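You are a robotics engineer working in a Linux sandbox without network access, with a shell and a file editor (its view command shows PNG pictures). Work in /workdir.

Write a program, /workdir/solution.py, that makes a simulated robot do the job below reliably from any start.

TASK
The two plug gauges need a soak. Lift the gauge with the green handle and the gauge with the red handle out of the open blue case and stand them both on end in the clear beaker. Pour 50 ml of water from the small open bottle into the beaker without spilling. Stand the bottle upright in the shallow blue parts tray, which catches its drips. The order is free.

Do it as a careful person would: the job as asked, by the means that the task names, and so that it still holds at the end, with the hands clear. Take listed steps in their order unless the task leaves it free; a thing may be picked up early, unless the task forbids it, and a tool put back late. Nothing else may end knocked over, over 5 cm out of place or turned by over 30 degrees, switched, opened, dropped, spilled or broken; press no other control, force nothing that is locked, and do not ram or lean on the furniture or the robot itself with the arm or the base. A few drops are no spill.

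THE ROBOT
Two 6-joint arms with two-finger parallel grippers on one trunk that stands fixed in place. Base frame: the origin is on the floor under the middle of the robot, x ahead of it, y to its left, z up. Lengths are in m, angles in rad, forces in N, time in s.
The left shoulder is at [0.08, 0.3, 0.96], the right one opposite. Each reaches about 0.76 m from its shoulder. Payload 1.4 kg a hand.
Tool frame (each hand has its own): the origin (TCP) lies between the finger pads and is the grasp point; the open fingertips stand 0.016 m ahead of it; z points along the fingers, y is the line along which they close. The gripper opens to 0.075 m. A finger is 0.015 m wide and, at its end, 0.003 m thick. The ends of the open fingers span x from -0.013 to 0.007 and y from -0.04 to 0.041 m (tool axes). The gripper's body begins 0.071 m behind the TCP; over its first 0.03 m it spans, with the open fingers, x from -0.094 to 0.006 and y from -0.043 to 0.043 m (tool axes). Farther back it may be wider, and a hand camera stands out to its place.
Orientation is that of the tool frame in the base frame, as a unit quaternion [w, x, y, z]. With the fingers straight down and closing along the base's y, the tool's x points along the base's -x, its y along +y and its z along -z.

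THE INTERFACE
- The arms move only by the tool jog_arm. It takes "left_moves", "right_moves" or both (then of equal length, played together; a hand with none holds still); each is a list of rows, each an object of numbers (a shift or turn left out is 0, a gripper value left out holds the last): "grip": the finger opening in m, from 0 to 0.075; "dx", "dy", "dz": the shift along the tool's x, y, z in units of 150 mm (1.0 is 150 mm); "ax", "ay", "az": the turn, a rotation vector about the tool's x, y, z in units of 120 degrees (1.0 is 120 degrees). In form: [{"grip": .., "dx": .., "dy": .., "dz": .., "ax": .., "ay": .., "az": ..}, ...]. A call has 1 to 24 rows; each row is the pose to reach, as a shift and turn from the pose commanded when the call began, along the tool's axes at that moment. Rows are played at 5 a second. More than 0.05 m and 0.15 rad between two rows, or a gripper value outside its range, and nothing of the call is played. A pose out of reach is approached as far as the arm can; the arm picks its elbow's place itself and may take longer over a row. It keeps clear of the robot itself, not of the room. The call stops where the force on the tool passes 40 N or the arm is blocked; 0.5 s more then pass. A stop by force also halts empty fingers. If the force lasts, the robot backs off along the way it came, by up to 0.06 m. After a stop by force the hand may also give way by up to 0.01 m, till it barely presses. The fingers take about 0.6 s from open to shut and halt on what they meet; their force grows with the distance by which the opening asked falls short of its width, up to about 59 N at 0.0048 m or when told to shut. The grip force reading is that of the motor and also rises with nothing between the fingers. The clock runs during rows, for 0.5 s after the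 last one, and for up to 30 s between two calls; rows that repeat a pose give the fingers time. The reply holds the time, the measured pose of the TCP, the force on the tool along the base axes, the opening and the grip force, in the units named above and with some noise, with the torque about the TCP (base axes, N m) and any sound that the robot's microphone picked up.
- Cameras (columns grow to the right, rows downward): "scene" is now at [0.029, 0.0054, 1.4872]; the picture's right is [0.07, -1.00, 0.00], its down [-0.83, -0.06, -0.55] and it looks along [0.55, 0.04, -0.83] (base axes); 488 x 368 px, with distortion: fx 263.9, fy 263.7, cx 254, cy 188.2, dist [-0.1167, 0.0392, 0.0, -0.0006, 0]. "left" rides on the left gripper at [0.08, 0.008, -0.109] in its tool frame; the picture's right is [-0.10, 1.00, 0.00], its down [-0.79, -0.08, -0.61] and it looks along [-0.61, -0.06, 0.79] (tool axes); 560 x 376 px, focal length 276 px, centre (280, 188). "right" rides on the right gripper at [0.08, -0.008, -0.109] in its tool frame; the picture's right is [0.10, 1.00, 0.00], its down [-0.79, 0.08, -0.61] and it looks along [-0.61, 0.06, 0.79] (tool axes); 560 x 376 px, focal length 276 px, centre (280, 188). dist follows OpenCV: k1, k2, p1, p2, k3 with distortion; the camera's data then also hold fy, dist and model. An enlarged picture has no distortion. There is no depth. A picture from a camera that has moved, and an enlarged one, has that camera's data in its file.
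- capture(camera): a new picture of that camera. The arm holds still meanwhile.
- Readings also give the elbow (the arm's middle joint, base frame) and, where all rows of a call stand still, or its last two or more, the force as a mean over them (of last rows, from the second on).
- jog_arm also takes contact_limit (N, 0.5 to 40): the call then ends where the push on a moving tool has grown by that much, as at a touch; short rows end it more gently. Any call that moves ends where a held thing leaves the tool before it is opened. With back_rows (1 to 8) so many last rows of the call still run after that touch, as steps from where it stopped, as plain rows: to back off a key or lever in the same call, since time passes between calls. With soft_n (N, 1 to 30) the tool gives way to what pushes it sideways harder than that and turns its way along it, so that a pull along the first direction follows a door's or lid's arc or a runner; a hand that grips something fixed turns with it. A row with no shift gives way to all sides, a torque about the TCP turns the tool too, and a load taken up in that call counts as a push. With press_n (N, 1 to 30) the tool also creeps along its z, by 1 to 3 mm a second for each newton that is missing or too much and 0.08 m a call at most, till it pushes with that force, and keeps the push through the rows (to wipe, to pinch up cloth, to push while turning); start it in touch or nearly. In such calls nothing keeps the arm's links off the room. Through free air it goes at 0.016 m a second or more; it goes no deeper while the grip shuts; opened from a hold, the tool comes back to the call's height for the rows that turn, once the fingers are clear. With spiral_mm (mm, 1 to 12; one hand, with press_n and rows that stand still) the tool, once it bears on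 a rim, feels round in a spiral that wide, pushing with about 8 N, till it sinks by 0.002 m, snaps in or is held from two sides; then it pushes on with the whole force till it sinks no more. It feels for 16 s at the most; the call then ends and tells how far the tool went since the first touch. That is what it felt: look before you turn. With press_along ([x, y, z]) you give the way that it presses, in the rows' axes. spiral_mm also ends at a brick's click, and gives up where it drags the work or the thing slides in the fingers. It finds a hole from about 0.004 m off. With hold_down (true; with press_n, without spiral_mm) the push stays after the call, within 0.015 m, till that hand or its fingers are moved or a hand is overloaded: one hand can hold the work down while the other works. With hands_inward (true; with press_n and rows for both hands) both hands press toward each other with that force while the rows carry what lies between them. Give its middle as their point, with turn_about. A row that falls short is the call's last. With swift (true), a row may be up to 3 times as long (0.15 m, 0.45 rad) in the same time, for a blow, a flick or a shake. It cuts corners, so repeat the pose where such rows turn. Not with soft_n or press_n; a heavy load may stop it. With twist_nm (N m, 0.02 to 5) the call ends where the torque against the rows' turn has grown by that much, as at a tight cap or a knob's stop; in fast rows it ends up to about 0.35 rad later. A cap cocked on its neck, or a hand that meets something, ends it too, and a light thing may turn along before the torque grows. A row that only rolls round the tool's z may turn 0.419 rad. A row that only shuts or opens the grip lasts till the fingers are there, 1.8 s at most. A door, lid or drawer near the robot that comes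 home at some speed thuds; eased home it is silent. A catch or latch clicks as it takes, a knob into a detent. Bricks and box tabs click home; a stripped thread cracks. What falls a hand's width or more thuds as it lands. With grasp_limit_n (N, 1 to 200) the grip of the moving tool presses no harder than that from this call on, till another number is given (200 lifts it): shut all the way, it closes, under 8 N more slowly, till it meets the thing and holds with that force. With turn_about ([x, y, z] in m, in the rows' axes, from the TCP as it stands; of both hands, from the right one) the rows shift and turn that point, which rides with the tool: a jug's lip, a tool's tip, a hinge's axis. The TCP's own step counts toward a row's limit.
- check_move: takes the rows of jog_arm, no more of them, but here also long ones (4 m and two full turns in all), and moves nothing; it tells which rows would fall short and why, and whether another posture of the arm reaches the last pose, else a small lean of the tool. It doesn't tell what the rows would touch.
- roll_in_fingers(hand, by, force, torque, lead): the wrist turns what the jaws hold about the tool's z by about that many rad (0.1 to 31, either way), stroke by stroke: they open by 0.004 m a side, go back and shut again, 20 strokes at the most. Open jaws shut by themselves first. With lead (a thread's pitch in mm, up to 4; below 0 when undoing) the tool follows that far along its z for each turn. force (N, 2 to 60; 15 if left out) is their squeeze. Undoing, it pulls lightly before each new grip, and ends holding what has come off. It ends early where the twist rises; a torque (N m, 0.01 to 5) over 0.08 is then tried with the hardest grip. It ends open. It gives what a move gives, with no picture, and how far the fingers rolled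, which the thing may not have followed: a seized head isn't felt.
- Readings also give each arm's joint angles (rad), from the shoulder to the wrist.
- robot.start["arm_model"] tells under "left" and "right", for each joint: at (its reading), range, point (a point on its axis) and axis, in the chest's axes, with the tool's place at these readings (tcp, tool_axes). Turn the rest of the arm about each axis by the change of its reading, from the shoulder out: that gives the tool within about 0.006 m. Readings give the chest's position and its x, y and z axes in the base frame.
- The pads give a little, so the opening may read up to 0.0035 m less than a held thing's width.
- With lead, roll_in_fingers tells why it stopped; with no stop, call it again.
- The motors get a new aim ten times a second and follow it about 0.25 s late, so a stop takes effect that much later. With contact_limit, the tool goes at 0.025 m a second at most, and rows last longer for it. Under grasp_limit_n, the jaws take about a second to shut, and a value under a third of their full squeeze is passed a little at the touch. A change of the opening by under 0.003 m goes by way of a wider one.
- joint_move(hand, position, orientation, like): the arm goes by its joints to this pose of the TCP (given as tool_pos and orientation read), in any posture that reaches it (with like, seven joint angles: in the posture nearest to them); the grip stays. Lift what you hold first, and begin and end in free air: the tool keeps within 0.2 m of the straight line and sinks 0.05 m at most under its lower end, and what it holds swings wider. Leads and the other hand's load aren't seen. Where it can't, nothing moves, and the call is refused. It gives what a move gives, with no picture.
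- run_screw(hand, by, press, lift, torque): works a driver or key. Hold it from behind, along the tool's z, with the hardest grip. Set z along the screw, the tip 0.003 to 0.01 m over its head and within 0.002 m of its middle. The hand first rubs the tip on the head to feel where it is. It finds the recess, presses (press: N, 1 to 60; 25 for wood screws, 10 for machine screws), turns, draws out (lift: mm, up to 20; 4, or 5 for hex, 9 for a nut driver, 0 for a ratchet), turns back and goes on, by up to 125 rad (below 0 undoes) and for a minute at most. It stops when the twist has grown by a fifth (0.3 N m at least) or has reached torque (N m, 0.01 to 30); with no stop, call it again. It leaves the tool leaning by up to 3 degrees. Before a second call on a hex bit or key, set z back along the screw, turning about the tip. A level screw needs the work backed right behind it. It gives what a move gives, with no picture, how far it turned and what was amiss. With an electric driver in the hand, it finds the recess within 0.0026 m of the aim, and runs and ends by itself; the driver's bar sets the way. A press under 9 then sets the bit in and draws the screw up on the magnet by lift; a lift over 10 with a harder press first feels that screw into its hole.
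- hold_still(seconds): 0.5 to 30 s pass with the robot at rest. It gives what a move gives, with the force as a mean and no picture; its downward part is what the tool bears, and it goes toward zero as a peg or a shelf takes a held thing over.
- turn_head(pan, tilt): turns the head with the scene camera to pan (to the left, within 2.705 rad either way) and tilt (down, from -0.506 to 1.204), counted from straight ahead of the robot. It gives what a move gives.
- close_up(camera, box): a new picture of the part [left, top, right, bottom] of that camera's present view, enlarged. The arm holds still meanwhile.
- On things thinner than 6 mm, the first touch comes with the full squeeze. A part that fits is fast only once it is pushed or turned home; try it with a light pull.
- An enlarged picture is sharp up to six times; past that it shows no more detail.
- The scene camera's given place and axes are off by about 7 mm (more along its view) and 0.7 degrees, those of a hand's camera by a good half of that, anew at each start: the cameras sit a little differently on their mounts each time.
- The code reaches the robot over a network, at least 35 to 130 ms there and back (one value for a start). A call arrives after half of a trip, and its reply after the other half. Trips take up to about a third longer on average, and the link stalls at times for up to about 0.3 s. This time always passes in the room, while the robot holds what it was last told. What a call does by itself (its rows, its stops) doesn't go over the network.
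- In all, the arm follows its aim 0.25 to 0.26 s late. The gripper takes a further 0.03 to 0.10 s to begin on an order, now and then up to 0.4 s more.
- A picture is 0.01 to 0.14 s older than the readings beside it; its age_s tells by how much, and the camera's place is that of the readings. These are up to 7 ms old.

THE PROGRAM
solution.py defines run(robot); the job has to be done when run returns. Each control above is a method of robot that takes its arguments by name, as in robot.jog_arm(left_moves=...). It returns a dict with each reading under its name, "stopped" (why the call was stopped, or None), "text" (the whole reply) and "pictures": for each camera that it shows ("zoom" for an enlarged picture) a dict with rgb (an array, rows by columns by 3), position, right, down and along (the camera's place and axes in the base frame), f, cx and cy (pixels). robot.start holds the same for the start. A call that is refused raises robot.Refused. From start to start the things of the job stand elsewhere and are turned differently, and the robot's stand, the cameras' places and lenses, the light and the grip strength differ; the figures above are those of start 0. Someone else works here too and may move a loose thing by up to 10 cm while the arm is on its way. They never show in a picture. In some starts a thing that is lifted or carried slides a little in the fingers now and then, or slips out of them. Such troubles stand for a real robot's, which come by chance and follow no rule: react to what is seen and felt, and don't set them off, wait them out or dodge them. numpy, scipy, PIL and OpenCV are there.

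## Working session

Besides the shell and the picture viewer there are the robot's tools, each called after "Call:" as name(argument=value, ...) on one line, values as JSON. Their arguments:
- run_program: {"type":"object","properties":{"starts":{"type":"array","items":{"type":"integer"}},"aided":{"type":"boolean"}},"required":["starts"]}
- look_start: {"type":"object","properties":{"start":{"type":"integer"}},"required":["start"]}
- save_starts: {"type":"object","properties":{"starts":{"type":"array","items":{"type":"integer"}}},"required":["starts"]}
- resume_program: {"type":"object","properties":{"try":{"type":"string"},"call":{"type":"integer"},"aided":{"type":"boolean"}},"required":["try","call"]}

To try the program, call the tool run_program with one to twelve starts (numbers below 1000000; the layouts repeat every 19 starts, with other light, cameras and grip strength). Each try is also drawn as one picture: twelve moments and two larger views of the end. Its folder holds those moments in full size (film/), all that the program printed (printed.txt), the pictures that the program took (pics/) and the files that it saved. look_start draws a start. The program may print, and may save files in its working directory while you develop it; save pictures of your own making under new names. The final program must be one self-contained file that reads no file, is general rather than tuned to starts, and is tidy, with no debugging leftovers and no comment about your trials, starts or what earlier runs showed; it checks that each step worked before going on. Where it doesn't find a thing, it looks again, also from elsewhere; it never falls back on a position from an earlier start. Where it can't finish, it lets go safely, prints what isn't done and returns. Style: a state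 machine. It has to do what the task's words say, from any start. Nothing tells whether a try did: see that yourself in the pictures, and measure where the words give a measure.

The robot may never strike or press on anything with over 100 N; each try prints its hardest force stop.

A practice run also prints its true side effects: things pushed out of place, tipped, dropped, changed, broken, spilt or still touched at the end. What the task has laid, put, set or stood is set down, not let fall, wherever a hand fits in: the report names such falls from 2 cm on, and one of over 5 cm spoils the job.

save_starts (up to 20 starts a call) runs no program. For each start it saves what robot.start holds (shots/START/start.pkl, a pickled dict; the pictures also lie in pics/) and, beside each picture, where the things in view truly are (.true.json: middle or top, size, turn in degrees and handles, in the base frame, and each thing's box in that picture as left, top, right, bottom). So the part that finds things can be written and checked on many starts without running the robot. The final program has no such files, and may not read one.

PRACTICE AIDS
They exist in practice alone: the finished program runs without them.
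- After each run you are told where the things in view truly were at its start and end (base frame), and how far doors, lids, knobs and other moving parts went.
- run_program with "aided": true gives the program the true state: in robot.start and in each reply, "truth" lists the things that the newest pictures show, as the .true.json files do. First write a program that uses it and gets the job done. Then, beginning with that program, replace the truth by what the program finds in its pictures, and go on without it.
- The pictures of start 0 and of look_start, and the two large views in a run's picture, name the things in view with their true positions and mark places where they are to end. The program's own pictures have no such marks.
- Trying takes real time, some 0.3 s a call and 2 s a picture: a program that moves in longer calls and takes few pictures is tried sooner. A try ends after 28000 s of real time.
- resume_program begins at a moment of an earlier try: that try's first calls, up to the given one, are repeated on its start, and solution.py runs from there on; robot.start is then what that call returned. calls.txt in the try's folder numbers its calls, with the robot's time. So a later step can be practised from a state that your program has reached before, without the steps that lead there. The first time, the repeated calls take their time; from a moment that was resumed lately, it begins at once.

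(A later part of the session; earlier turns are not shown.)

```bash
cd /workdir; cat src/p3_find.py
```

```text
# ------------------------------------------------------------------------------------------------------------ things

def corners(size, pose=Pose(np.zeros(3), np.eye(3))):
    return placed(np.array(list(itertools.product((-0.5, 0.5), repeat=3))) * size, pose)


def standing(point, yaw=0.0, z=BENCH_Z):
    return Pose(np.array([point[0], point[1], z]), turn_about(UP, yaw))


def on_bench(points):
    (x0, x1), (y0, y1) = WORK_AREA
    return (x0 < points[..., 0]) & (points[..., 0] < x1) & (y0 < points[..., 1]) & (points[..., 1] < y1)


def flat_box(view, pixels, z):
    """Middle, length, width and heading of a patch that lies level at a height."""
    points = view.at_height(cv2.convexHull(pixels)[:, 0], z)
    (x, y), (a, b), angle = cv2.minAreaRect(points[:, :2].astype(np.float32))
    return np.array([x, y, z]), max(a, b), min(a, b), angle + (90 if a < b else 0)


def best_fit(fits):
    return max(fits, key=lambda fit: fit.share, default=Fit(None, 0.0))


def best_of(fits, least):
    """The pose of the best fit, or None if even that is poor."""
    best = best_fit(fits)
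    return best.pose if best.share >= least else None


# Models. The bottle, the beaker, the tray and the case have their origin in the middle of their foot, with z up; x points
# to the case's hinge and the beaker's spout. A gauge has its origin in the middle of its handle, with x toward the steel.
TRAY = corners(TRAY_SIZE) + [0, 0, TRAY_SIZE[2] / 2]
CASE_BOX = Pose(np.array([0, 0, CASE_SIZE[2] / 2]), np.eye(3))
CASE_LID = Pose(np.array([0.087, 0, 0.091]), turn_about([0, 1, 0], LID_OPEN - 90))
HANDLE = np.array([(end * HANDLE_LENGTH / 2, y, z) for end in (-1, 1) for y, z, _ in circle(HANDLE_FLATS / 3 ** 0.5, 0, 6)])


def find_tray(view, case):
    red, green, blue = cv2.split(np.log(cv2.GaussianBlur(view.rgb, (0, 0), 0.6) + 8))
    light = green - np.median(green)
    tint = np.clip(np.minimum.reduce([(green - red) / 0.12 - 0.35, (blue - green) / 0.05 + 2.5, light / 0.3 + 1]), 0, 1)
    fits = []
    for patch in blobs(tint > 0.5, 3):
        middle, length, width, yaw = flat_box(view, patch, BENCH_Z + TRAY_SIZE[2] / 2)
        if on_bench(middle) and 0.1 < length < 0.2 and 0.07 < width < 0.15 and flat_distance(middle, case.p) > 0.1:
            fits += [fit_outline(view, tint, silhouette(TRAY), standing(middle, yaw + extra), (0.02, 0.02, 0, 0, 0, 0.3), (6, 3))
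                     for extra in (0, 90)]
    return best_of(fits, 0.55)


def find_case(view):
    paint, outline = view.paint("case"), silhouette(corners(CASE_SIZE, CASE_BOX), corners(LID_SIZE, CASE_LID))
    for patch in blobs(paint > 0.5, 3)[:3]:
        middle = view.at_height(patch.mean(axis=0), BENCH_Z + 0.05)
        if on_bench(middle) and len(patch) * view.pixel_size(middle) ** 2 > 0.012:
            guesses = [standing(middle - 0.04 * level(yaw), yaw) for yaw in range(0, 360, 30)]
            return best_of((fit_outline(view, paint, outline, guess, (0.03, 0.03, 0, 0, 0, 0.3), (12, 6, 3))
                            for guess in guesses), 0.4)
    return None


def label_outline(view, pose):
    """The outline of the side of the bottle's label that faces the camera."""
    eye = relative(view.pose.p, pose)
    half = math.degrees(math.acos(min(BOTTLE_RADIUS / math.hypot(*eye[:2]), 0.9)))
    arc = np.array([BOTTLE_RADIUS * level(heading_of(eye) + a) for a in np.linspace(-half, half, 25)])
    return traced(view, pose, np.r_[arc + LABEL_SPAN[0] * UP, arc[::-1] + LABEL_SPAN[1] * UP])


def spot_bottles(view):
    """Places where a label's colour shows in a wide view."""
    patches = blobs(view.paint("faint label") > 0.5, 5)
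    places = [(view.at_height(p.mean(axis=0), BENCH_Z + np.mean(LABEL_SPAN)), len(p)) for p in patches]
    return [standing(p + 0.01 * unit(p * [1, 1, 0])) for p, area in places if on_bench(p) and area * view.pixel_size(p) ** 2 > 2e-4]


def fit_standing_bottle(view, guess):
    return fit_outline(view, view.paint("label"), label_outline, guess, (0.02, 0.02, 0, 0, 0, 0), (24, 12, 6, 3))


def aimed_at(view, pose, point, patch):
    """A pose swung about the camera till a point of the model shows in the middle of a patch."""
    low, high = patch.min(axis=0), patch.max(axis=0)
    swing = turn_between(placed(point, pose) - view.pose.p, view.rays((low + high) / 2))
    return Pose(view.pose.p + swing @ (pose.p - view.pose.p), swing @ pose.R)


def fit_near_bottle(view, guess, within):
    """The bottle in a hand's view, where its label shows within some distance of the guess."""
    paint, middle = view.paint("label"), np.array([0, 0, np.mean(LABEL_SPAN)])
    size = view.pixel_size(placed(middle, guess))
    guesses = [aimed_at(view, guess, middle, patch) for patch in blobs(paint > 0.5, 5) if len(patch) * size ** 2 > 4e-4]
    return best_of((fit_outline(view, paint, label_outline, g, (0.02, 0.02, 0.02, 0.015, 0.015, 0), (16, 10, 6, 3))
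                    for g in guesses if np.linalg.norm(g.p - guess.p) < within), 0.45)


def fit_held_bottle(view, guess):
    paint = view.paint("label")
    return max((fit_outline(view, paint, label_outline, shifted(guess, slid * guess.R[:, 2]), (0.003, 0.003, 0.012, 0, 0, 0),
                            (20, 10, 5, 3)) for slid in (0, -0.012)), key=lambda fit: fit.share)


def steel_first(view, pose):
    """A gauge's pose with x toward the end where the shiny steel shows."""
    shade = view.shade()
    strip = np.array([[(HANDLE_LENGTH / 2 + x, y, 0) for y in np.linspace(-0.007, 0.007, 15)] for x in np.linspace(0.007, 0.019, 7)])
    ways = [pose, Pose(pose.p, pose.R @ turn_about(UP, 180))]
    return max(ways, key=lambda way: np.median(np.abs(np.diff(view.sample(shade, placed(strip, way)), 2)).mean(axis=1)))


def spot_gauges(view, colour):
    """Poses of the patches that could be a gauge's handle lying down."""
    boxes = [flat_box(view, patch, BENCH_Z + 0.01) for patch in blobs(view.paint(colour) > 0.5, 2)]
    return [Pose(middle, turn_about(UP, yaw)) for middle, length, width, yaw in boxes
            if on_bench(middle) and 0.025 < length < 0.085 and width < 0.032]


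def fit_lying_gauge(view, colour, guess):
    return fit_outline(view, view.paint(colour), silhouette(HANDLE), guess, (0.01, 0.01, 0, 0, 0, 0.1), (12, 6, 3, 3))


def band_outline(band, arc=180):
    """The outline of a level band, within some degrees of its side that is far from the camera."""
    inner, outer, height = band

    def outline(view, pose):
        marks = np.concatenate([traced(view, pose, circle(radius, height, 120), 60) * [1, 1, 1, side, side]
                                for radius, side in ((inner, -1), (outer, 1))])
        away = unit(-relative(view.pose.p, pose)[:2])
        return marks[marks[:, :2] @ away >= np.hypot(*marks[:, :2].T) * math.cos(math.radians(arc))]
    return outline


def rim_outline(view, pose):
    """The outline of the round bead along the beaker's rim and spout."""
    inner, outer, height = RIM
    spout = SPOUT_LENGTH * np.clip(1 - np.abs((np.arange(0, 360, 3) + 180) % 360 - 180) / SPOUT_ARC, 0, 1) ** 1.5
    marks = traced(view, pose, circle((inner + outer) / 2 + spout, height, 120), 60)
    across = (outer - inner) / 2 * marks[:, 3:] @ view.pose.R[:, :2].T @ pose.R
    return np.concatenate([np.c_[marks[:, :3] + side * across, side * marks[:, 3:]] for side in (-1, 1)])


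def ring_scores(view, band, places):
    """How well a dark band shows where `places` puts the points of a beaker, for each of its many choices."""
    inner, outer, height = band
    size = view.pixel_size(np.median(places(height * UP[None]), axis=0)[0])
    width = 2 * int(0.004 / size) + 3
    dark = np.minimum(cv2.morphologyEx(view.shade(0.5), cv2.MORPH_BLACKHAT, np.ones((width, width))), 0.3)
    dark = cv2.GaussianBlur(dark, (0, 0), 0.0008 / size)
    on, *off = (view.sample(dark, places(circle((inner + outer) / 2 + beside, height, 24))).mean(axis=1)
                for beside in (0, -0.007, 0.007))
    return on - np.mean(off, axis=0)


def spot_beakers(view):
    """The likeliest places of the beaker in a wide view: it shows as a dark ring in its foot and a dark rim."""
    grid = np.stack(np.meshgrid(*(np.arange(*span, 0.003) for span in WORK_AREA), [BENCH_Z]), axis=-1).reshape(-1, 3)
    scores = ring_scores(view, FOOT_RING, lambda points: grid[:, None] + points)
    grid, scores = grid[np.argsort(scores)[-1500:]], np.sort(scores)[-1500:]
    scores += ring_scores(view, RIM, lambda points: grid[:, None] + points)
    places = []
    for place in grid[np.argsort(-scores)]:
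        if len(places) < 3 and all(flat_distance(place, other) > 0.03 for other in places):
            places.append(place)
    return [standing(place) for place in places]


def refit_rim(view, guess):
    """The beaker as its rim shows it from afar, from a close guess."""
    pose, share = fit_outline(view, -view.shade(), rim_outline, guess, (0.008, 0.008, 0.008, 0, 0, 0.3), (7, 4, 3), 0.12)
    middle = view.at_height(view.project(pose.p + RIM[2] * UP), BENCH_Z + RIM[2])
    return Fit(standing(middle, heading_of(pose.R[:, 0])), share)


def fit_rim(view, guess):
    place = fit_outline(view, -view.shade(), band_outline(RIM), guess, (0.01, 0.01, 0, 0, 0, 0), (14, 7), 0.12).pose.p
    return best_fit(refit_rim(view, standing(place, yaw)) for yaw in range(0, 360, 30))


def refraction(view, beaker):
    """How far the beaker's foot ring seems to shift, away from the camera, for each ml of water."""
    sight = unit(beaker.p - view.pose.p)
    sine = math.hypot(*sight[:2])
    slope = math.tan(math.asin(sine)) - math.tan(math.asin(sine / WATER_INDEX))
    return unit(sight * [1, 1, 0]) * slope * 1e-6 / (math.pi * BEAKER_BORE ** 2)


def fit_foot_ring(view, guess):
    """The foot ring as it seems to lie, without its near side, which water may hide."""
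    return fit_outline(view, -view.shade(), band_outline(FOOT_RING, 125), guess, (0.004, 0.004, 0, 0, 0, 0), (9, 5, 3, 3), 0.08)


def spot_near_beaker(view, guess, band, degrees):
    """The guess swung about a hand's camera, by some degrees at most, till a band of the beaker meets the picture's."""
    angles = np.radians(np.linspace(-degrees, degrees, 75))
    swings = Rotation.from_rotvec([view.pose.R @ (a, b, 0) for a in angles for b in angles]).as_matrix()
    eye = view.pose.p
    scores = ring_scores(view, band, lambda points: eye + (placed(points, guess) - eye) @ swings.transpose(0, 2, 1))
    swing = swings[np.argmax(scores)]
    return Pose(eye + swing @ (guess.p - eye), swing @ guess.R)


def fit_near_rim(view, guess, within):
    """The beaker as its rim shows it to a hand's camera, within some distance of the guess."""
    def outline(view, pose):
        return rim_outline(view, composed(pose, foot)) + [*foot.p, 0, 0]
    foot, top = Pose(-RIM[2] * UP, np.eye(3)), Pose(RIM[2] * UP, np.eye(3))
    sight, fits = composed(guess, top).p - view.pose.p, []
    for farther in (-0.4, 0, 0.4):
        start = spot_near_beaker(view, shifted(guess, farther * within * unit(sight)), RIM, math.degrees(within / np.linalg.norm(sight)))
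        fits.append(fit_outline(view, -view.shade(), outline, composed(start, top), (*[within / 4] * 3, 0.03, 0.03, 0), (6, 4, 3, 3), 0.15))
    pose, share = best_fit(fits)
    return Fit(composed(pose, foot), share)


def fit_near_foot(view, guess):
    """The dry beaker in a hand's view. Seen flatly through the glass, its foot ring seems a little smaller."""
    scale = min(1 - 0.0026 * (angle_between(view.pose.p - guess.p, guess.R[:, 2]) - 43), 1)
    band = np.multiply(FOOT_RING, scale)
    return fit_outline(view, -view.shade(1.0), band_outline(band), guess, (0.015, 0.015, 0.015, 0.05, 0.05, 0), (10, 6, 4, 4), 0.08)


def fit_near_gauge(view, colour, guess, within):
    """A lying gauge in a hand's view, where its handle shows within some distance of the guess."""
    paint, size, fits = view.paint(colour), view.pixel_size(guess.p), []
    for patch in blobs(paint > 0.5, 3):
        middle, length, width, yaw = flat_box(view, patch, guess.p[2])
        if 2e-4 < len(patch) * size ** 2 < 2e-3 and flat_distance(middle, guess.p) < within:
            yaw += 180 * (level(yaw) @ guess.R[:, 0] < 0)
            pose = aimed_at(view, Pose(guess.p, turn_about(UP, yaw)), np.zeros(3), patch)
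            fits.append(fit_outline(view, paint, silhouette(HANDLE), pose, (0.015, 0.015, 0.015, 0.2, 0.04, 0.1), (14, 8, 4, 3)))
    return best_of(fits, 0.6)


def fit_fingertips(views, gaps, tool):
    """The tool's pose as the fingertips show it in two views that differ only in the gap."""
    tips = [np.array([(x, side * (gap / 2 + y), z - TIP_ROUNDING) for z, edge, thick in FINGER[:4]
                      for x in (edge, FINGER_BACK) for y in (0, thick)]) for side in (-1, 1) for gap in gaps]

    def outline(view, pose):
        marks = silhouette(*tips)(view, pose)
        return marks[marks[:, 2] > -0.02]
    change = views[0].shade() - views[1].shade()
    change = np.abs(change - np.median(change))
    guesses = [shifted(tool, tool.R @ (x, y, 0)) for x in (-0.006, 0, 0.006) for y in (-0.005, 0, 0.005)]
    return best_of((fit_outline(views[0], change, outline, guess, (0.005, 0.005, 0.005, 0, 0, 0), (10, 6, 3, 2), 0.15)
                    for guess in guesses), 0.4)


def fit_held_gauge(view, colour, guess):
    paint = view.paint(colour)
    return max((fit_outline(view, paint, silhouette(HANDLE), shifted(guess, slid * guess.R[:, 0]),
                            (0.006, 0, 0.001, 0, 0.02, 0), (16, 8, 4, 3)) for slid in (0, 0.008, -0.008)), key=lambda fit: fit.share)


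def find_standing_gauge(view, colour, beaker, likely_foot):
    """The pose of a gauge that stands on the beaker's floor, if its handle shows there."""
    paint = cv2.GaussianBlur(view.paint(colour), (0, 0), 0.003 / view.pixel_size(beaker.p))
    feet = np.concatenate([circle(radius, BEAKER_FLOOR + 0.002, 1 + int(radius / 0.0005)) for radius in np.arange(0, 0.029, 0.004)])
    tops = np.r_[circle(BEAKER_BORE - 0.007, 0, 48), circle(0.016, 0, 24), circle(0.006, 0, 8)]
    feet, tops = np.repeat(feet, len(tops), axis=0), np.tile(tops, (len(feet), 1))
    tops[:, 2] = feet[:, 2] + np.sqrt(GAUGE_LENGTH ** 2 - ((tops - feet)[:, :2] ** 2).sum(axis=1))
    down = (feet - tops) / GAUGE_LENGTH
    on, off = (view.sample(paint, beaker.p + tops[:, None] + down[:, None] * np.array(marks)[:, None]).mean(axis=1)
               for marks in (np.linspace(0.002, HANDLE_LENGTH - 0.002, 8), [-0.011, HANDLE_LENGTH + 0.011]))
    best = np.argmax(on - 0.4 * off + 2 * np.hypot(*tops[:, :2].T) - 4 * np.hypot(*(feet - likely_foot)[:, :2].T))
    if on[best] - 0.4 * off[best] < 0.45:
        return None
    return Pose(beaker.p + tops[best] + down[best] * HANDLE_LENGTH / 2, turn_between([1, 0, 0], down[best]))
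```

```bash
cd /workdir; cat src/p4_plan.py
```

```text
# ------------------------------------------------------------------------------------------------------------- plans

BOTTLE = np.concatenate([circle(radius, z, 12) for radius, z in
                         [(BOTTLE_RADIUS, z) for z in np.linspace(0, 0.1, 9)] + [(0.019, 0.112), (0.014, 0.123), (0.012, 0.14)]])
GAUGE = np.array([(x, y, z) for x in np.linspace(0, GAUGE_LENGTH, 11) - HANDLE_LENGTH / 2
                  for y, z, _ in circle(HANDLE_RADIUS if x < HANDLE_LENGTH / 2 else STEEL_RADIUS, 0, 6)])
GAUGE_FOOT = np.array([GAUGE_LENGTH - HANDLE_LENGTH / 2, 0, 0])
CARRY_Z, HOVER, GRIP_HEIGHT = BENCH_Z + 0.125, 0.035, 0.083
BOTTLE_GAP, SEARCH_GAP, PICK_GAP, RELEASE_GAP = 0.047, 0.045, 0.029, 0.019
LEAST_BOTTLE_GAP, LEAST_GAUGE_GAP = 0.035, 0.008
DROPS = (0.005, 0.009, 0.013, 0.016)  # heights over the floor at which a gauge may be let go, if the fingers need room


class Layout:
    """Where the things stand on the bench; None for one that is not there."""

    def __init__(self):
        self.case = self.tray = self.bottle = self.beaker = None

    def obstacles(self, *without):
        found = Obstacles()
        if "bench" not in without:
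            found.add_box(standing((1.3, 0), z=BENCH_Z - 0.1), (2, 3, 0.2))
        edge = max([CONTROLS_Y] + [pose.p[1] + 0.08 for pose in vars(self).values() if pose is not None])
        found.add_box(standing((1.3, edge + 0.5)), (2, 1, 0.22))
        if self.case is not None:
            found.add_box(composed(self.case, CASE_LID), LID_SIZE)
            for middle, size in CASE_WALLS:
                found.add_box(composed(self.case, Pose(np.array(middle), np.eye(3))), size)
        if self.tray is not None and "tray" not in without:
            found.add_box(shifted(self.tray, TRAY_SIZE[2] / 2 * UP), TRAY_SIZE)
        if self.bottle is not None and "bottle" not in without:
            found.add_cylinder(self.bottle.p, BOTTLE_RADIUS, BOTTLE_HEIGHT)
        if self.beaker is not None and "beaker" not in without:
            found.add_cylinder(self.beaker.p, BEAKER_RADIUS + 0.002, BEAKER_HEIGHT)
        return found

    def marks(self):
        """For each thing, points round a part that shows it well, and by how many pixels it may shift unheeded."""
        parts = {"case": (corners(CASE_SIZE, CASE_BOX), 3), "tray": (TRAY, 2), "beaker": (circle(0.032), 0),
                 "bottle": (np.r_[circle(0.028, 0.045), circle(0.028, 0.095)], 2)}
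        return {name: (placed(parts[name][0], pose), parts[name][1]) for name, pose in vars(self).items() if pose is not None}

    def bottle_in_tray(self):
        room = np.array(TRAY_SIZE[:2]) / 2 - BOTTLE_RADIUS
        return self.bottle is not None and (np.abs(relative(self.bottle.p, self.tray)[:2]) < room).all()

    def support_z(self, point):
        """The height of what a thing at this place lies on."""
        for thing, size, floor in ((self.case, CASE_SIZE, CASE_FLOOR), (self.tray, TRAY_SIZE, TRAY_FLOOR)):
            if thing is not None and (np.abs(relative(point, thing)[:2]) < np.array(size[:2]) / 2).all():
                return BENCH_Z + floor
        return BENCH_Z


def least_room(obstacles, body, *poses):
    return obstacles.clearance(np.concatenate([placed(body, pose) for pose in poses]))


def best_reachable(arm, options, worth=0.01):
    """The best plan of options (score, poses, plan), where ample reach is `worth` so much; None if none is in reach."""
    best, best_score = None, -math.inf
    for score, poses, plan in sorted(options, key=lambda option: -option[0]):
        if score <= best_score:
            break
        ease = arm.ease(*poses)
        if ease > 0.05 and score - worth * (1 - ease) > best_score:
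            best, best_score = plan, score - worth * (1 - ease)
    return best


def sight_room(eye, target, points):
    """How far a body stays from a line of sight; negative if it is in the way."""
    across = (points - eye) @ turn_between(UP, target - eye)[:, :2]
    return -cv2.pointPolygonTest(cv2.convexHull(1000 * across.astype(np.float32)), (0, 0), True) / 1000


def plan_bottle_grip(arm, layout):
    """Poses to see the bottle from above, to see it from close by, and to grip it."""
    obstacles, body, options = layout.obstacles("bottle"), gripper_points(WIDE_OPEN), []
    for pitch, swing in itertools.product((20, 24, 28, 33, 38), range(-70, 71, 10)):
        heading = arm.bearing(layout.bottle.p) + swing
        R, back = pointing(heading, pitch), -level(heading)
        grip = Pose(layout.bottle.p + GRIP_HEIGHT * UP + 0.005 * R[:, 2], R)
        near = shifted(grip, 0.065 * back + 0.012 * UP)
        high = Pose(grip.p + 0.11 * back + 0.12 * UP, pointing(heading, pitch + 10))
        room = least_room(obstacles, body, near, shifted(grip, 0.03 * back), grip)
        if room > 0.004:
            score = min(room, 0.022) - 1e-4 * abs(swing) - 6e-4 * pitch
            options.append((score, (high, near, grip, shifted(grip, 0.14 * UP)), (high, near, grip)))
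    return best_reachable(arm, options)


def upright_axes(held, heading):
    """Tool axes along a heading that hold the bottle upright."""
    R = pointing(heading, 30)
    return turn_between(R @ held.R[:, 2], UP) @ R


def bottle_at(held, foot, heading):
    R = upright_axes(held, heading)
    return Pose(foot - R @ held.p, R)


def plan_bottle_stand(arm, layout, held, place, eye):
    """The heading to set the bottle down with, so that the hand hides little of the place."""
    obstacles, body, options = layout.obstacles(), gripper_points(WIDE_OPEN), []
    for heading in arm.bearing(place) + np.arange(-70, 71, 10):
        down = bottle_at(held, place, heading)
        high, away = shifted(down, (CARRY_Z - place[2]) * UP), shifted(down, 0.02 * UP - 0.055 * level(heading))
        room = least_room(obstacles, body, down, away)
        if room > 0.002:
            score = min(room, 0.02) + 0.1 * min(sight_room(eye, place, placed(body, high)), 0.06) - 2e-5 * abs(heading + 20)
            options.append((score, (high, down, away), heading))
    return best_reachable(arm, options)


class PourPath:
    """Tool poses that tip the bottle toward a heading while its lip comes over the beaker."""

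    TILTS = np.array([0, 20, 40, 55, 70, 80, 90, 105])
    BACKS = np.array([0.09, 0.066, 0.04, 0.02, 0.006, 0.006, 0.006, 0.006])

    def __init__(self, held, beaker, toward, skew):
        self.held, self.beaker, self.toward, self.skew = held, beaker, toward, skew
        self.body = np.r_[gripper_points(BOTTLE_GAP), placed(BOTTLE, held)]
        self.lifts = []
        for tilt in self.TILTS:
            points = placed(self.body, self.at(tilt, 0)) - beaker.p
            over = np.hypot(*points[:, :2].T) < BEAKER_RADIUS + (0.014 if tilt > 55 else 0.028)
            clear = BEAKER_HEIGHT - points[over, 2].min(initial=1) + (0.012 if tilt > 55 else 0.025)
            self.lifts.append(max(clear, (CARRY_Z - BENCH_Z + BOTTLE_HEIGHT - BEAKER_HEIGHT) * (1 - tilt / 90)))

    def at(self, tilt, lift=None):
        lift = np.interp(tilt, self.TILTS, self.lifts) if lift is None else lift
        upright, way = upright_axes(self.held, self.toward + self.skew), level(self.toward)
        lip = placed(BOTTLE_HEIGHT * UP, self.held) + MOUTH_RADIUS * way @ upright
        R = turn_about(level(self.toward + 90), tilt) @ upright
        return Pose(self.beaker.p + (BEAKER_HEIGHT + lift) * UP - np.interp(tilt, self.TILTS, self.BACKS) * way - R @ lip, R)

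    def holding(self, held):
        return PourPath(held, self.beaker, self.toward, self.skew)

    def between(self, first, last):
        return [self.at(tilt) for tilt in np.linspace(first, last, 2 + int(abs(last - first) / 4))[1:]]


def plan_pour(arm, layout, held, eye):
    """A way to pour that keeps clear of things and lets the head camera see the beaker's foot."""
    obstacles, options = layout.obstacles("beaker"), []
    for toward, skew in itertools.product(range(-170, -59, 10), (45, 60, 75)):
        path = PourPath(held, layout.beaker, toward, skew)
        poses = [path.at(tilt) for tilt in (0, 20, 40, 55, 80, 97)]
        room, q = least_room(obstacles, path.body, *poses), arm.kinematics.solve(path.at(90))
        if room > 0.01 and q is not None:
            parts = arm.limbs(q) + [placed(path.body, pose) for pose in poses[-2:]]
            sight = min(sight_room(eye, layout.beaker.p + 0.025 * level(0), part) for part in parts)
            score = min(room, 0.03) + 2 * min(sight, 0.015) - 0.3 * np.interp(90, path.TILTS, path.lifts)
            options.append((score - 5e-5 * abs(toward + 130) - 2e-4 * abs(skew - 60), poses, path))
    return best_reachable(arm, options, 0.025)


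# How a lying gauge is gripped: at which place along it, and with which arguments of `over_gauge`.
Style = namedtuple("Style", "place slant lean side")


def over_gauge(heading, slant, lean, side):
    """Tool axes for a lying gauge: the fingers slant toward its steel end, and side 1 has the camera at that end."""
    along = level(heading)
    R = pointing(heading, 90 - slant) @ turn_about(UP, 180 * (side > 0))
    return turn_about(along, lean) @ R


def gauge_grip(layout, gauge, style):
    """The pose in which the fingertips rest on the support beside a lying gauge."""
    place, slant, lean, side = style
    R = over_gauge(heading_of(gauge.R[:, 0]), slant, lean, side)
    point = placed([place, 0, 0], gauge)
    return Pose(standing(point, z=layout.support_z(point)).p - R @ [FINGER[0, 1], 0, FINGER[0, 0]], R)


def end_styles(slant):
    return [Style(0.0025 - HANDLE_LENGTH / 2, slant, lean, 1) for lean in (0, -8, 8, -15, 15)]


MIDDLE_STYLES = [Style(*s) for s in itertools.product((0.005, 0.02), (0, -12, 12), (0, -8, 8, -16, 16, -24, 24), (1, -1))]


def grip_options(layout, gauge, styles):
    obstacles, options = layout.obstacles("bench"), []
    body, open_body = gripper_points(PICK_GAP), gripper_points(SEARCH_GAP)
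    for style in styles:
        grip = gauge_grip(layout, gauge, style)
        hover = shifted(grip, HOVER * UP)
        room = min(least_room(obstacles, body, grip), least_room(obstacles, open_body, hover))
        if room > 0.001:
            options.append((min(room, 0.012) - 3e-4 * abs(style.lean) - 1e-4 * abs(style.slant), (hover, grip), style))
    return options


def plan_turning_places(arm, layout, view, slant):
    """Poses on plain, free bench in which a gauge can be gripped by the end of its handle, best first."""
    shade = view.shade(1.0)
    rough = np.hypot(*np.gradient(shade))
    light = np.median(view.sample(shade, circle(0.06) + layout.beaker.p))
    obstacles, places = layout.obstacles("bench"), []
    for x, y in itertools.product(np.arange(0.38, 0.57, 0.02), np.arange(-0.48, 0.0, 0.03)):
        patch = np.concatenate([circle(radius, BENCH_Z, 24) for radius in (0.01, 0.025, 0.04, 0.055)]) + [x, y, 0]
        if view.shows(patch).all() and np.sort(view.sample(rough, patch))[-4] < 0.07 and view.sample(shade, patch).min() > light - 0.7:
            if obstacles.clearance(patch + 0.01 * UP) > 0.02:
                places += [(math.hypot(x - 0.44, y + 0.28) + 1e-3 * abs(heading - 100), standing((x, y), heading, BENCH_Z + 0.007))
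                           for heading in (80, 100, 120)]
    for _, gauge in sorted(places, key=lambda place: place[0]):
        if best_reachable(arm, grip_options(layout, gauge, end_styles(slant)[:1])):
            yield gauge


def plan_gauge_lay(arm, layout, view, held, next_slant):
    """The tool pose that lays the held gauge on the best turning place within reach."""
    slant, side = math.degrees(math.asin(held.R[2, 0])), held.R[0, 0]
    for place in plan_turning_places(arm, layout, view, next_slant):
        options = []
        for lean in (0, -8, 8):
            R = over_gauge(heading_of(place.R[:, 0]), slant, lean, side)
            down = Pose(place.p - R @ held.p, R)
            options.append((-abs(lean), (shifted(down, HOVER * UP), down), down))
        down = best_reachable(arm, options)
        if down is not None:
            return down
    return None


def plan_above(arm, layout, pose):
    """A reachable pose higher up from which the arm can go straight to a pose."""
    obstacles, body, options = layout.obstacles(), gripper_points(SEARCH_GAP), []
    for lift, tip in itertools.product((0.1, 0.07, 0.04), (0, 10, 20, 30)):
        high = Pose(pose.p + lift * UP, turn_about(level(arm.bearing(pose.p) - 90), tip) @ pose.R)
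        if least_room(obstacles, body, high) > 0.015:
            options.append((lift - 0.002 * tip, (high, pose), high))
    return best_reachable(arm, options) or pose


def room_in_beaker(points):
    """The least distance from the wall, for sets of points that are meant to be in or over the beaker."""
    inside = BEAKER_BORE - np.hypot(points[..., 0], points[..., 1])
    return np.maximum(inside, 0.8 * (points[..., 2] - BEAKER_HEIGHT)).min(axis=-1)


def room_from_gauge(gauge, points):
    x, y, z = np.moveaxis(relative(points, gauge), -1, 0)
    across = np.hypot(y, z) - np.where(x < HANDLE_LENGTH / 2, HANDLE_RADIUS, STEEL_RADIUS)
    return depth_out(np.stack([across, -HANDLE_LENGTH / 2 - x], axis=-1)).min(axis=-1)


def resting_lean(feet, axis):
    """How far a gauge that is let go at places on the beaker's floor will lean, once its handle has met the wall."""
    off = np.hypot(feet[:, 0], feet[:, 1])
    along = feet[:, :2] @ unit(-axis[:2]) if angle_between(axis, -UP) > 9 else -off
    span = np.sqrt(np.maximum(along ** 2 + (BEAKER_BORE - HANDLE_FLATS / 2) ** 2 - off ** 2, 0)) - along
    return np.degrees(np.arcsin(span / GAUGE_LENGTH))


def foot_at(held, place, R):
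    """The tool pose that brings the held gauge's steel end to a place."""
    return Pose(place - R @ placed(GAUGE_FOOT, held), R)


Stand = namedtuple("Stand", "score high middle low down")


def plan_gauge_stand(arm, layout, held, standing_gauges, reserve):
    """Tool poses with the held gauge over the beaker, half way down and just over its floor, with reach in reserve.

    The first gauge is put to one side and leant away from the hand, so that it leaves room for the second.
    """
    beaker, obstacles, options = layout.beaker.p, layout.obstacles("beaker"), []
    body = gripper_points(RELEASE_GAP)
    inner = np.r_[body[(body[:, 2] > -0.04) & (body[:, 0] > -0.012)], placed(GAUGE, held)] - placed(GAUGE_FOOT, held)
    way_down = np.concatenate([circle(STEEL_RADIUS, z, 6) for z in np.linspace(0.01, 0.07, 7)])
    spots = np.array(list(itertools.product(np.arange(-0.014, 0.015, 0.002), np.arange(-0.0125, 0.013, 0.0025), DROPS)))
    for swing, pitch in itertools.product(range(-45, 46, 15), range(14, 48, 3)):
        heading = arm.bearing(beaker) + swing
        R = pointing(heading, pitch)
        axis = R @ held.R[:, 0]
        if angle_between(axis, -UP) > 18:
            continue
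        feet = spots @ turn_about(UP, heading).T + BEAKER_FLOOR * UP
        points = feet[:, None] + np.r_[inner @ R.T, way_down]
        room = np.min([room_in_beaker(points), *(room_from_gauge(other, beaker + points) for other in standing_gauges)], axis=0)
        scores = np.interp(room, (-0.03, 0.004, 0.0075, 0.03), (-0.06, 0.008, 0.0115, 0.014))
        scores -= np.interp(spots[:, 2], (0, 0.013, 0.016), (0, 0.002, 0.005)) + 2e-4 * np.maximum(resting_lean(feet, axis) - 19, 0)
        if not standing_gauges:
            scores += 0.5 * np.minimum(spots[:, 1], 0.0075) + 0.012 * min(-axis @ level(heading), 0.2) + 3e-5 * min(swing, 30)
        best = np.argmax(scores)
        down = foot_at(held, beaker + feet[best], R)
        around = least_room(obstacles, body, down)
        if room[best] > 0.001 and around > 0.004:
            score = scores[best] + 0.4 * min(around, 0.016) - 1e-5 * abs(swing)
            low = shifted(down, (0.027 - spots[best, 2]) * UP)
            for flatter in (0, 6, 12):
                high = foot_at(held, beaker + (BEAKER_HEIGHT + 0.025) * UP, pointing(heading, pitch - flatter))
                middle = foot_at(held, standing(beaker + feet[best], z=BENCH_Z + 0.065).p, pointing(heading, pitch - flatter / 3))
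                farther = [shifted(pose, reserve * level(heading - swing)) for pose in (down, low, middle, high)]
                options.append((score - 1e-5 * flatter, farther, Stand(score, high, middle, low, down)))
    return best_reachable(arm, options, 0.002)


def plan_slant(arm, layout, standing_gauges):
    """The slant of the fingers to a gauge with which it is best stood in the beaker."""
    def score(slant):
        gauge = standing((0, 0), z=BENCH_Z + 0.007)
        held = seen_from(gauge_grip(Layout(), gauge, end_styles(slant)[0]), gauge)
        plan = plan_gauge_stand(arm, layout, held, standing_gauges, 0.012)
        return -1 if plan is None else plan.score
    return max((16, 22, 28, 34), key=score)
```

```bash
cd /workdir; sed -n 1,290p src/p5_job.py
```

```text
# ----------------------------------------------------------------------------------------------------------- the job

WANTED_ML, ML_TOLERANCE, ML_PER_DEGREE = 50, 4, 7
GAUGE_COLOURS = ("red", "green")
HEAD_POSES = [(0.15, 0.9), (-0.2, 0.8), (0.45, 1.0)]
BEAKER_HULL = np.r_[circle(0.05, -0.015), circle(0.05, 0.11)]
BOTTLE_HULL = corners((0.11, 0.11, 0.14)) + 0.07 * UP
OVER_BEAKER = np.r_[circle(0.04, 0.07), circle(0.04, 0.19)]
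GAUGE_HULL = corners((0.16, 0.12, 0.02))
MOST_SETBACKS = 6

# A first look at the beaker in one place, against which later water levels are read.
Reference = namedtuple("Reference", "rim ring ml")


class Job:
    """The state machine. Each state is a method that returns the next state; a Setback leads to `recover`."""

    def __init__(self, robot):
        self.link = Link(robot)
        self.left, self.right = Arm(self.link, "left"), Arm(self.link, "right")
        self.head, self.head_pose = Camera(self.link, "scene"), None
        self.layout, self.bare_view, self.alarms = Layout(), None, {}
        self.task, self.setbacks = "look round", Counter()
        self.ml, self.reference, self.dry_tilt, self.path = 0.0, None, 73, None
        self.held_bottle = self.bottle_home = None
        self.held_gauge = self.colour = self.gauge = self.slant = None
        self.standing, self.feet, self.bare_close_up = {}, {}, None

    def run(self):
        state = self.get_ready
        while state is not None:
            try:
                state = state()
            except Setback as setback:
                print(f"Setback in '{self.task}': {setback}")
                self.setbacks[self.task] += 1
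                state = self.recover if self.setbacks["look round"] < MOST_SETBACKS else self.finish

    # States that look round and choose.

    def get_ready(self):
        """Lift the hands, and learn from the fingertips how each hand's camera sits."""
        for arm, y in ((self.left, 0.3), (self.right, -0.3)):
            way = [Pose(np.array([x, y, z]), pointing(0, 75)) for x, z in ((0.27, 1.0), (0.33, 1.06))]
            arm.move(*way[int(arm.pose.p[2] > 1):], grip=0.06)
            for _ in range(2):
                gaps, views = [], []
                for gap in (0.06, 0.02):
                    arm.set_gap(gap)
                    gaps.append(arm.gap)
                    views.append(arm.camera.look())
                seen = fit_fingertips(views, gaps, arm.pose)
                if seen is not None and np.linalg.norm(seen.p - arm.pose.p) < 0.015:
                    arm.camera.misfit -= relative(seen.p, arm.pose)
                    break
                arm.move(shifted(arm.goal, [0.04, -0.2 * y, 0.01]))
        return self.survey

    def survey(self):
        """With the hands out of the way, find the things and look into the beaker."""
        self.task, found = "look round", Layout()
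        self.park(self.left, self.right)
        for camera, view in self.views():
            lacking = self.find_things(camera, view, found)
            if not lacking:
                break
        if lacking:
            raise Setback("not found: " + ", ".join(lacking))
        self.layout = found
        self.park(self.left, self.right)
        self.inspect_beaker()
        self.setbacks["look round"] = 0
        return self.choose

    def choose(self):
        """Take up the first part of the job that is still to do."""
        todo = [task for task in self.unfinished() if self.setbacks[task] < MOST_SETBACKS]
        if not todo:
            return self.finish
        self.task = todo[0]
        if "gauge" not in self.task:
            if self.held_bottle is None:
                return self.grip_bottle
            return self.tip_bottle if self.task == "pour" else self.stand_bottle
        if self.held_gauge is not None:
            by_end = abs(placed([-HANDLE_LENGTH / 2, 0, 0], self.held_gauge)[0]) < 0.014
            return self.carry_gauge if by_end and self.colour in self.task else self.lay_gauge
        self.colour = next(colour for colour in GAUGE_COLOURS if colour in self.task)
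        return self.seek_gauge

    def recover(self):
        """After a setback, stop any pouring, see what the hands still hold and look round afresh."""
        self.task = "look round"
        if self.path is not None:
            self.right_bottle()
        self.link.wait(0.5)
        if self.held_bottle is not None and self.left.gap < LEAST_BOTTLE_GAP:
            self.held_bottle = None
        if self.held_gauge is not None and self.right.gap < LEAST_GAUGE_GAP:
            self.held_gauge = None
        return self.survey

    def finish(self):
        """Set down what is still held, clear the hands and tell how things stand."""
        self.task = "let go"
        steps = [(self.held_bottle is not None, lambda: self.set_bottle_down(self.bottle_home)),
                 (self.held_gauge is not None, self.lay_gauge),
                 (True, lambda: self.let_go(self.left)), (True, lambda: self.let_go(self.right))]
        for needed, step in steps:
            try:
                if needed:
                    step()
            except Setback as setback:
                print(f"Setback in '{self.task}': {setback}")
        undone = self.unfinished()
        print(f"{self.ml:.0f} ml are in the beaker.", f"Not done: {', '.join(undone)}." if undone else "The job is done.")

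    # States of the bottle.

    def grip_bottle(self):
        arm = self.left
        arm.error = NO_ERROR
        plan = plan_bottle_grip(arm, self.layout)
        if plan is None:
            raise Setback("no way to the bottle is clear")
        high, near, grip = plan
        arm.travel(high, self.layout.obstacles(), grip=WIDE_OPEN)
        self.glance()
        if fit_near_bottle(arm.camera.look(), self.layout.bottle, 0.05) is None:
            raise Setback("the bottle is not where it was")
        bottle, way = self.layout.bottle, np.zeros(3)
        for _ in range(3):
            arm.move(shifted(near, way))
            arm.settle()
            bottle = fit_near_bottle(arm.camera.look(), bottle, 0.04)
            if bottle is None:
                raise Setback("the bottle is not where it was")
            last, way = way, placed(GRIP_HEIGHT * UP, bottle) - placed(GRIP_HEIGHT * UP, self.layout.bottle)
            if np.linalg.norm(way - last) < 0.008:
                break
        arm.move(shifted(grip, way), step=0.012)
        arm.set_gap(0, force=35)
        if not 0.043 < arm.gap < 0.052:
            arm.set_gap(WIDE_OPEN)
            raise Setback("the fingers missed the bottle")
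        self.held_bottle, self.bottle_home = seen_from(grip, self.layout.bottle), self.layout.bottle.p
        self.layout.bottle = None
        arm.move(shifted(arm.goal, 0.04 * UP), step=0.012)
        self.check_bottle()
        self.lift_bottle()
        return self.choose

    def tip_bottle(self):
        """Bring the bottle's lip over the beaker, tipped nearly as far as where water comes."""
        arm = self.left
        path = plan_pour(arm, self.layout, self.held_bottle, self.head.wide.pose.p)
        if path is None:
            raise Setback("no way to pour is clear")
        arm.move(path.at(0))
        self.glance()
        self.check_bottle()
        self.path = path.holding(self.held_bottle)
        arm.move(*self.path.between(0, 55), swing=0.07)
        arm.settle()
        if self.ml < 5:
            guess = spot_near_beaker(arm.camera.look(), self.layout.beaker, FOOT_RING, 11)
            fit = fit_near_foot(arm.camera.close_up(placed(circle(0.045), guess)), guess)
            if not self.correct(arm, fit, 0.04):
                raise Setback("the hand's camera does not see the beaker where it was")
        self.check_bottle()
        self.path = path.holding(self.held_bottle)
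        arm.move(*self.path.between(55, self.dry_tilt), swing=0.04)
        arm.settle()
        self.glance()
        return self.pour

    def pour(self):
        """Tip the bottle farther little by little, and read the level each time the water has come to rest."""
        hull, tilt = placed(BEAKER_HULL, self.layout.beaker), self.dry_tilt
        start_ml, start_ring = self.ml, self.ring_place(self.head.close_up(hull))
        while self.ml < WANTED_ML - 1.5:
            if tilt > 103:
                raise Setback("no more water comes")
            if self.check_bottle():
                self.path = self.path.holding(self.held_bottle)
            tilt += float(np.clip(0.75 * (WANTED_ML - self.ml) / ML_PER_DEGREE, 0.4, 2))
            self.dry_tilt = max(tilt - 6, self.dry_tilt)
            self.left.move(self.path.at(tilt))
            for pause in (2.5, 2, 2, 2, 2):
                self.link.wait(pause)
                view = self.head.close_up(hull)
                last, self.ml = self.ml, start_ml + self.ml_between(view, start_ring, self.ring_place(view))
                if abs(self.ml - last) < 1 + 0.05 * (WANTED_ML - self.ml) or min(self.ml, last) > WANTED_ML:
                    break
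        return self.right_bottle

    def right_bottle(self):
        """Tip the bottle back the way it came."""
        path, self.path = self.path, None
        tilt = angle_between(self.left.goal.R @ path.held.R[:, 2], UP)
        self.left.move(*path.between(tilt, 0), swing=0.07)
        return self.survey

    def stand_bottle(self):
        self.set_bottle_down(self.layout.tray.p + TRAY_FLOOR * UP)
        return self.survey

    # States of the gauges.

    def seek_gauge(self):
        for camera, view in self.views():
            for guess in spot_gauges(view, self.colour):
                if flat_distance(guess.p, self.layout.beaker.p) > 0.045:
                    close = camera.close_up(placed(GAUGE_HULL, guess))
                    z = self.layout.support_z(guess.p) + HANDLE_FLATS / 2
                    found = best_of((fit_lying_gauge(close, self.colour, standing(g.p, heading_of(g.R[:, 0]), z))
                                     for g in spot_gauges(close, self.colour)), 0.45)
                    if found is not None:
                        self.gauge = steel_first(close, found)
                        self.slant = plan_slant(self.right, self.layout, self.standing.values())
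                        return self.grip_gauge
        raise Setback(f"the {self.colour} gauge is not to be seen")

    def grip_gauge(self):
        """Grip the lying gauge by the end of its handle, or else by its middle to lay it down where that can be done."""
        arm, gauge = self.right, self.gauge
        arm.error = NO_ERROR
        at_end = best_reachable(arm, grip_options(self.layout, gauge, end_styles(self.slant)))
        style = at_end or best_reachable(arm, grip_options(self.layout, gauge, MIDDLE_STYLES))
        if style is None:
            raise Setback("no way to the gauge is clear")
        hover = shifted(gauge_grip(self.layout, gauge, style), HOVER * UP)
        if flat_distance(arm.pose.p, hover.p) > 0.1:
            arm.travel(plan_above(arm, self.layout, hover), self.layout.obstacles(), grip=SEARCH_GAP)
            self.glance()
            arm.move(hover)
        else:
            arm.travel(hover, self.layout.obstacles(), grip=SEARCH_GAP)
        for _ in range(3):
            arm.settle()
            seen = fit_near_gauge(arm.camera.look(), self.colour, gauge, 0.04)
            if seen is None or angle_between(seen.R[:, 0], self.gauge.R[:, 0]) > 25:
                raise Setback("the gauge is not where it was")
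            gauge = standing(seen.p, heading_of(seen.R[:, 0]), gauge.p[2])
            grip = gauge_grip(self.layout, gauge, style)
            arm.move(shifted(grip, HOVER * UP))
            last, hover = hover, arm.goal
            if np.linalg.norm(hover.p - last.p) < 0.007:
                break
        arm.move(shifted(grip, 0.012 * UP), step=0.012, grip=PICK_GAP)
        if not arm.lower_till_touch(0.04):
            raise Setback("the fingertips met nothing")
        arm.set_gap(0, force=45)
        if not 0.0105 < arm.gap < 0.0165:
            arm.set_gap(PICK_GAP)
            raise Setback("the fingers missed the gauge's handle")
        lying = standing(gauge.p, heading_of(gauge.R[:, 0]), self.layout.support_z(gauge.p) + 0.007)
        self.held_gauge = seen_from(grip, Pose(lying.p, lying.R @ turn_about([1, 0, 0], 90 + style.lean)))
        self.held_gauge.p[1] = 0
        self.feet[self.colour] = np.zeros(3)
        arm.move(shifted(grip, HOVER * UP), step=0.012)
        self.check_gauge()
        return self.carry_gauge if at_end else self.lay_gauge

    def lay_gauge(self):
        """Lay the held gauge on free bench, turned so that the end of its handle can be gripped."""
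        arm = self.right
        arm.error = NO_ERROR
        down = plan_gauge_lay(arm, self.layout, self.bare_view, self.held_gauge, self.slant)
        if down is None:
            raise Setback("no free place to lay the gauge down")
        arm.rise(BENCH_Z + 0.08)
        high = plan_above(arm, self.layout, shifted(down, HOVER * UP))
        arm.travel(high, self.layout.obstacles(), placed(GAUGE, self.held_gauge))
        self.check_gauge()
        self.glance()
        arm.move(shifted(down, 0.015 * UP))
        if not arm.lower_till_touch(0.04):
            raise Setback("the gauge met nothing")
        arm.move(shifted(arm.goal, 0.003 * UP))
        lying = composed(arm.pose, self.held_gauge)
        arm.set_gap(PICK_GAP)
        self.held_gauge, self.gauge = None, standing(lying.p, heading_of(lying.R[:, 0]), BENCH_Z + HANDLE_FLATS / 2)
        arm.move(shifted(down, HOVER * UP), step=0.012)
        return self.grip_gauge if self.colour in self.task else self.survey

    def carry_gauge(self):
```

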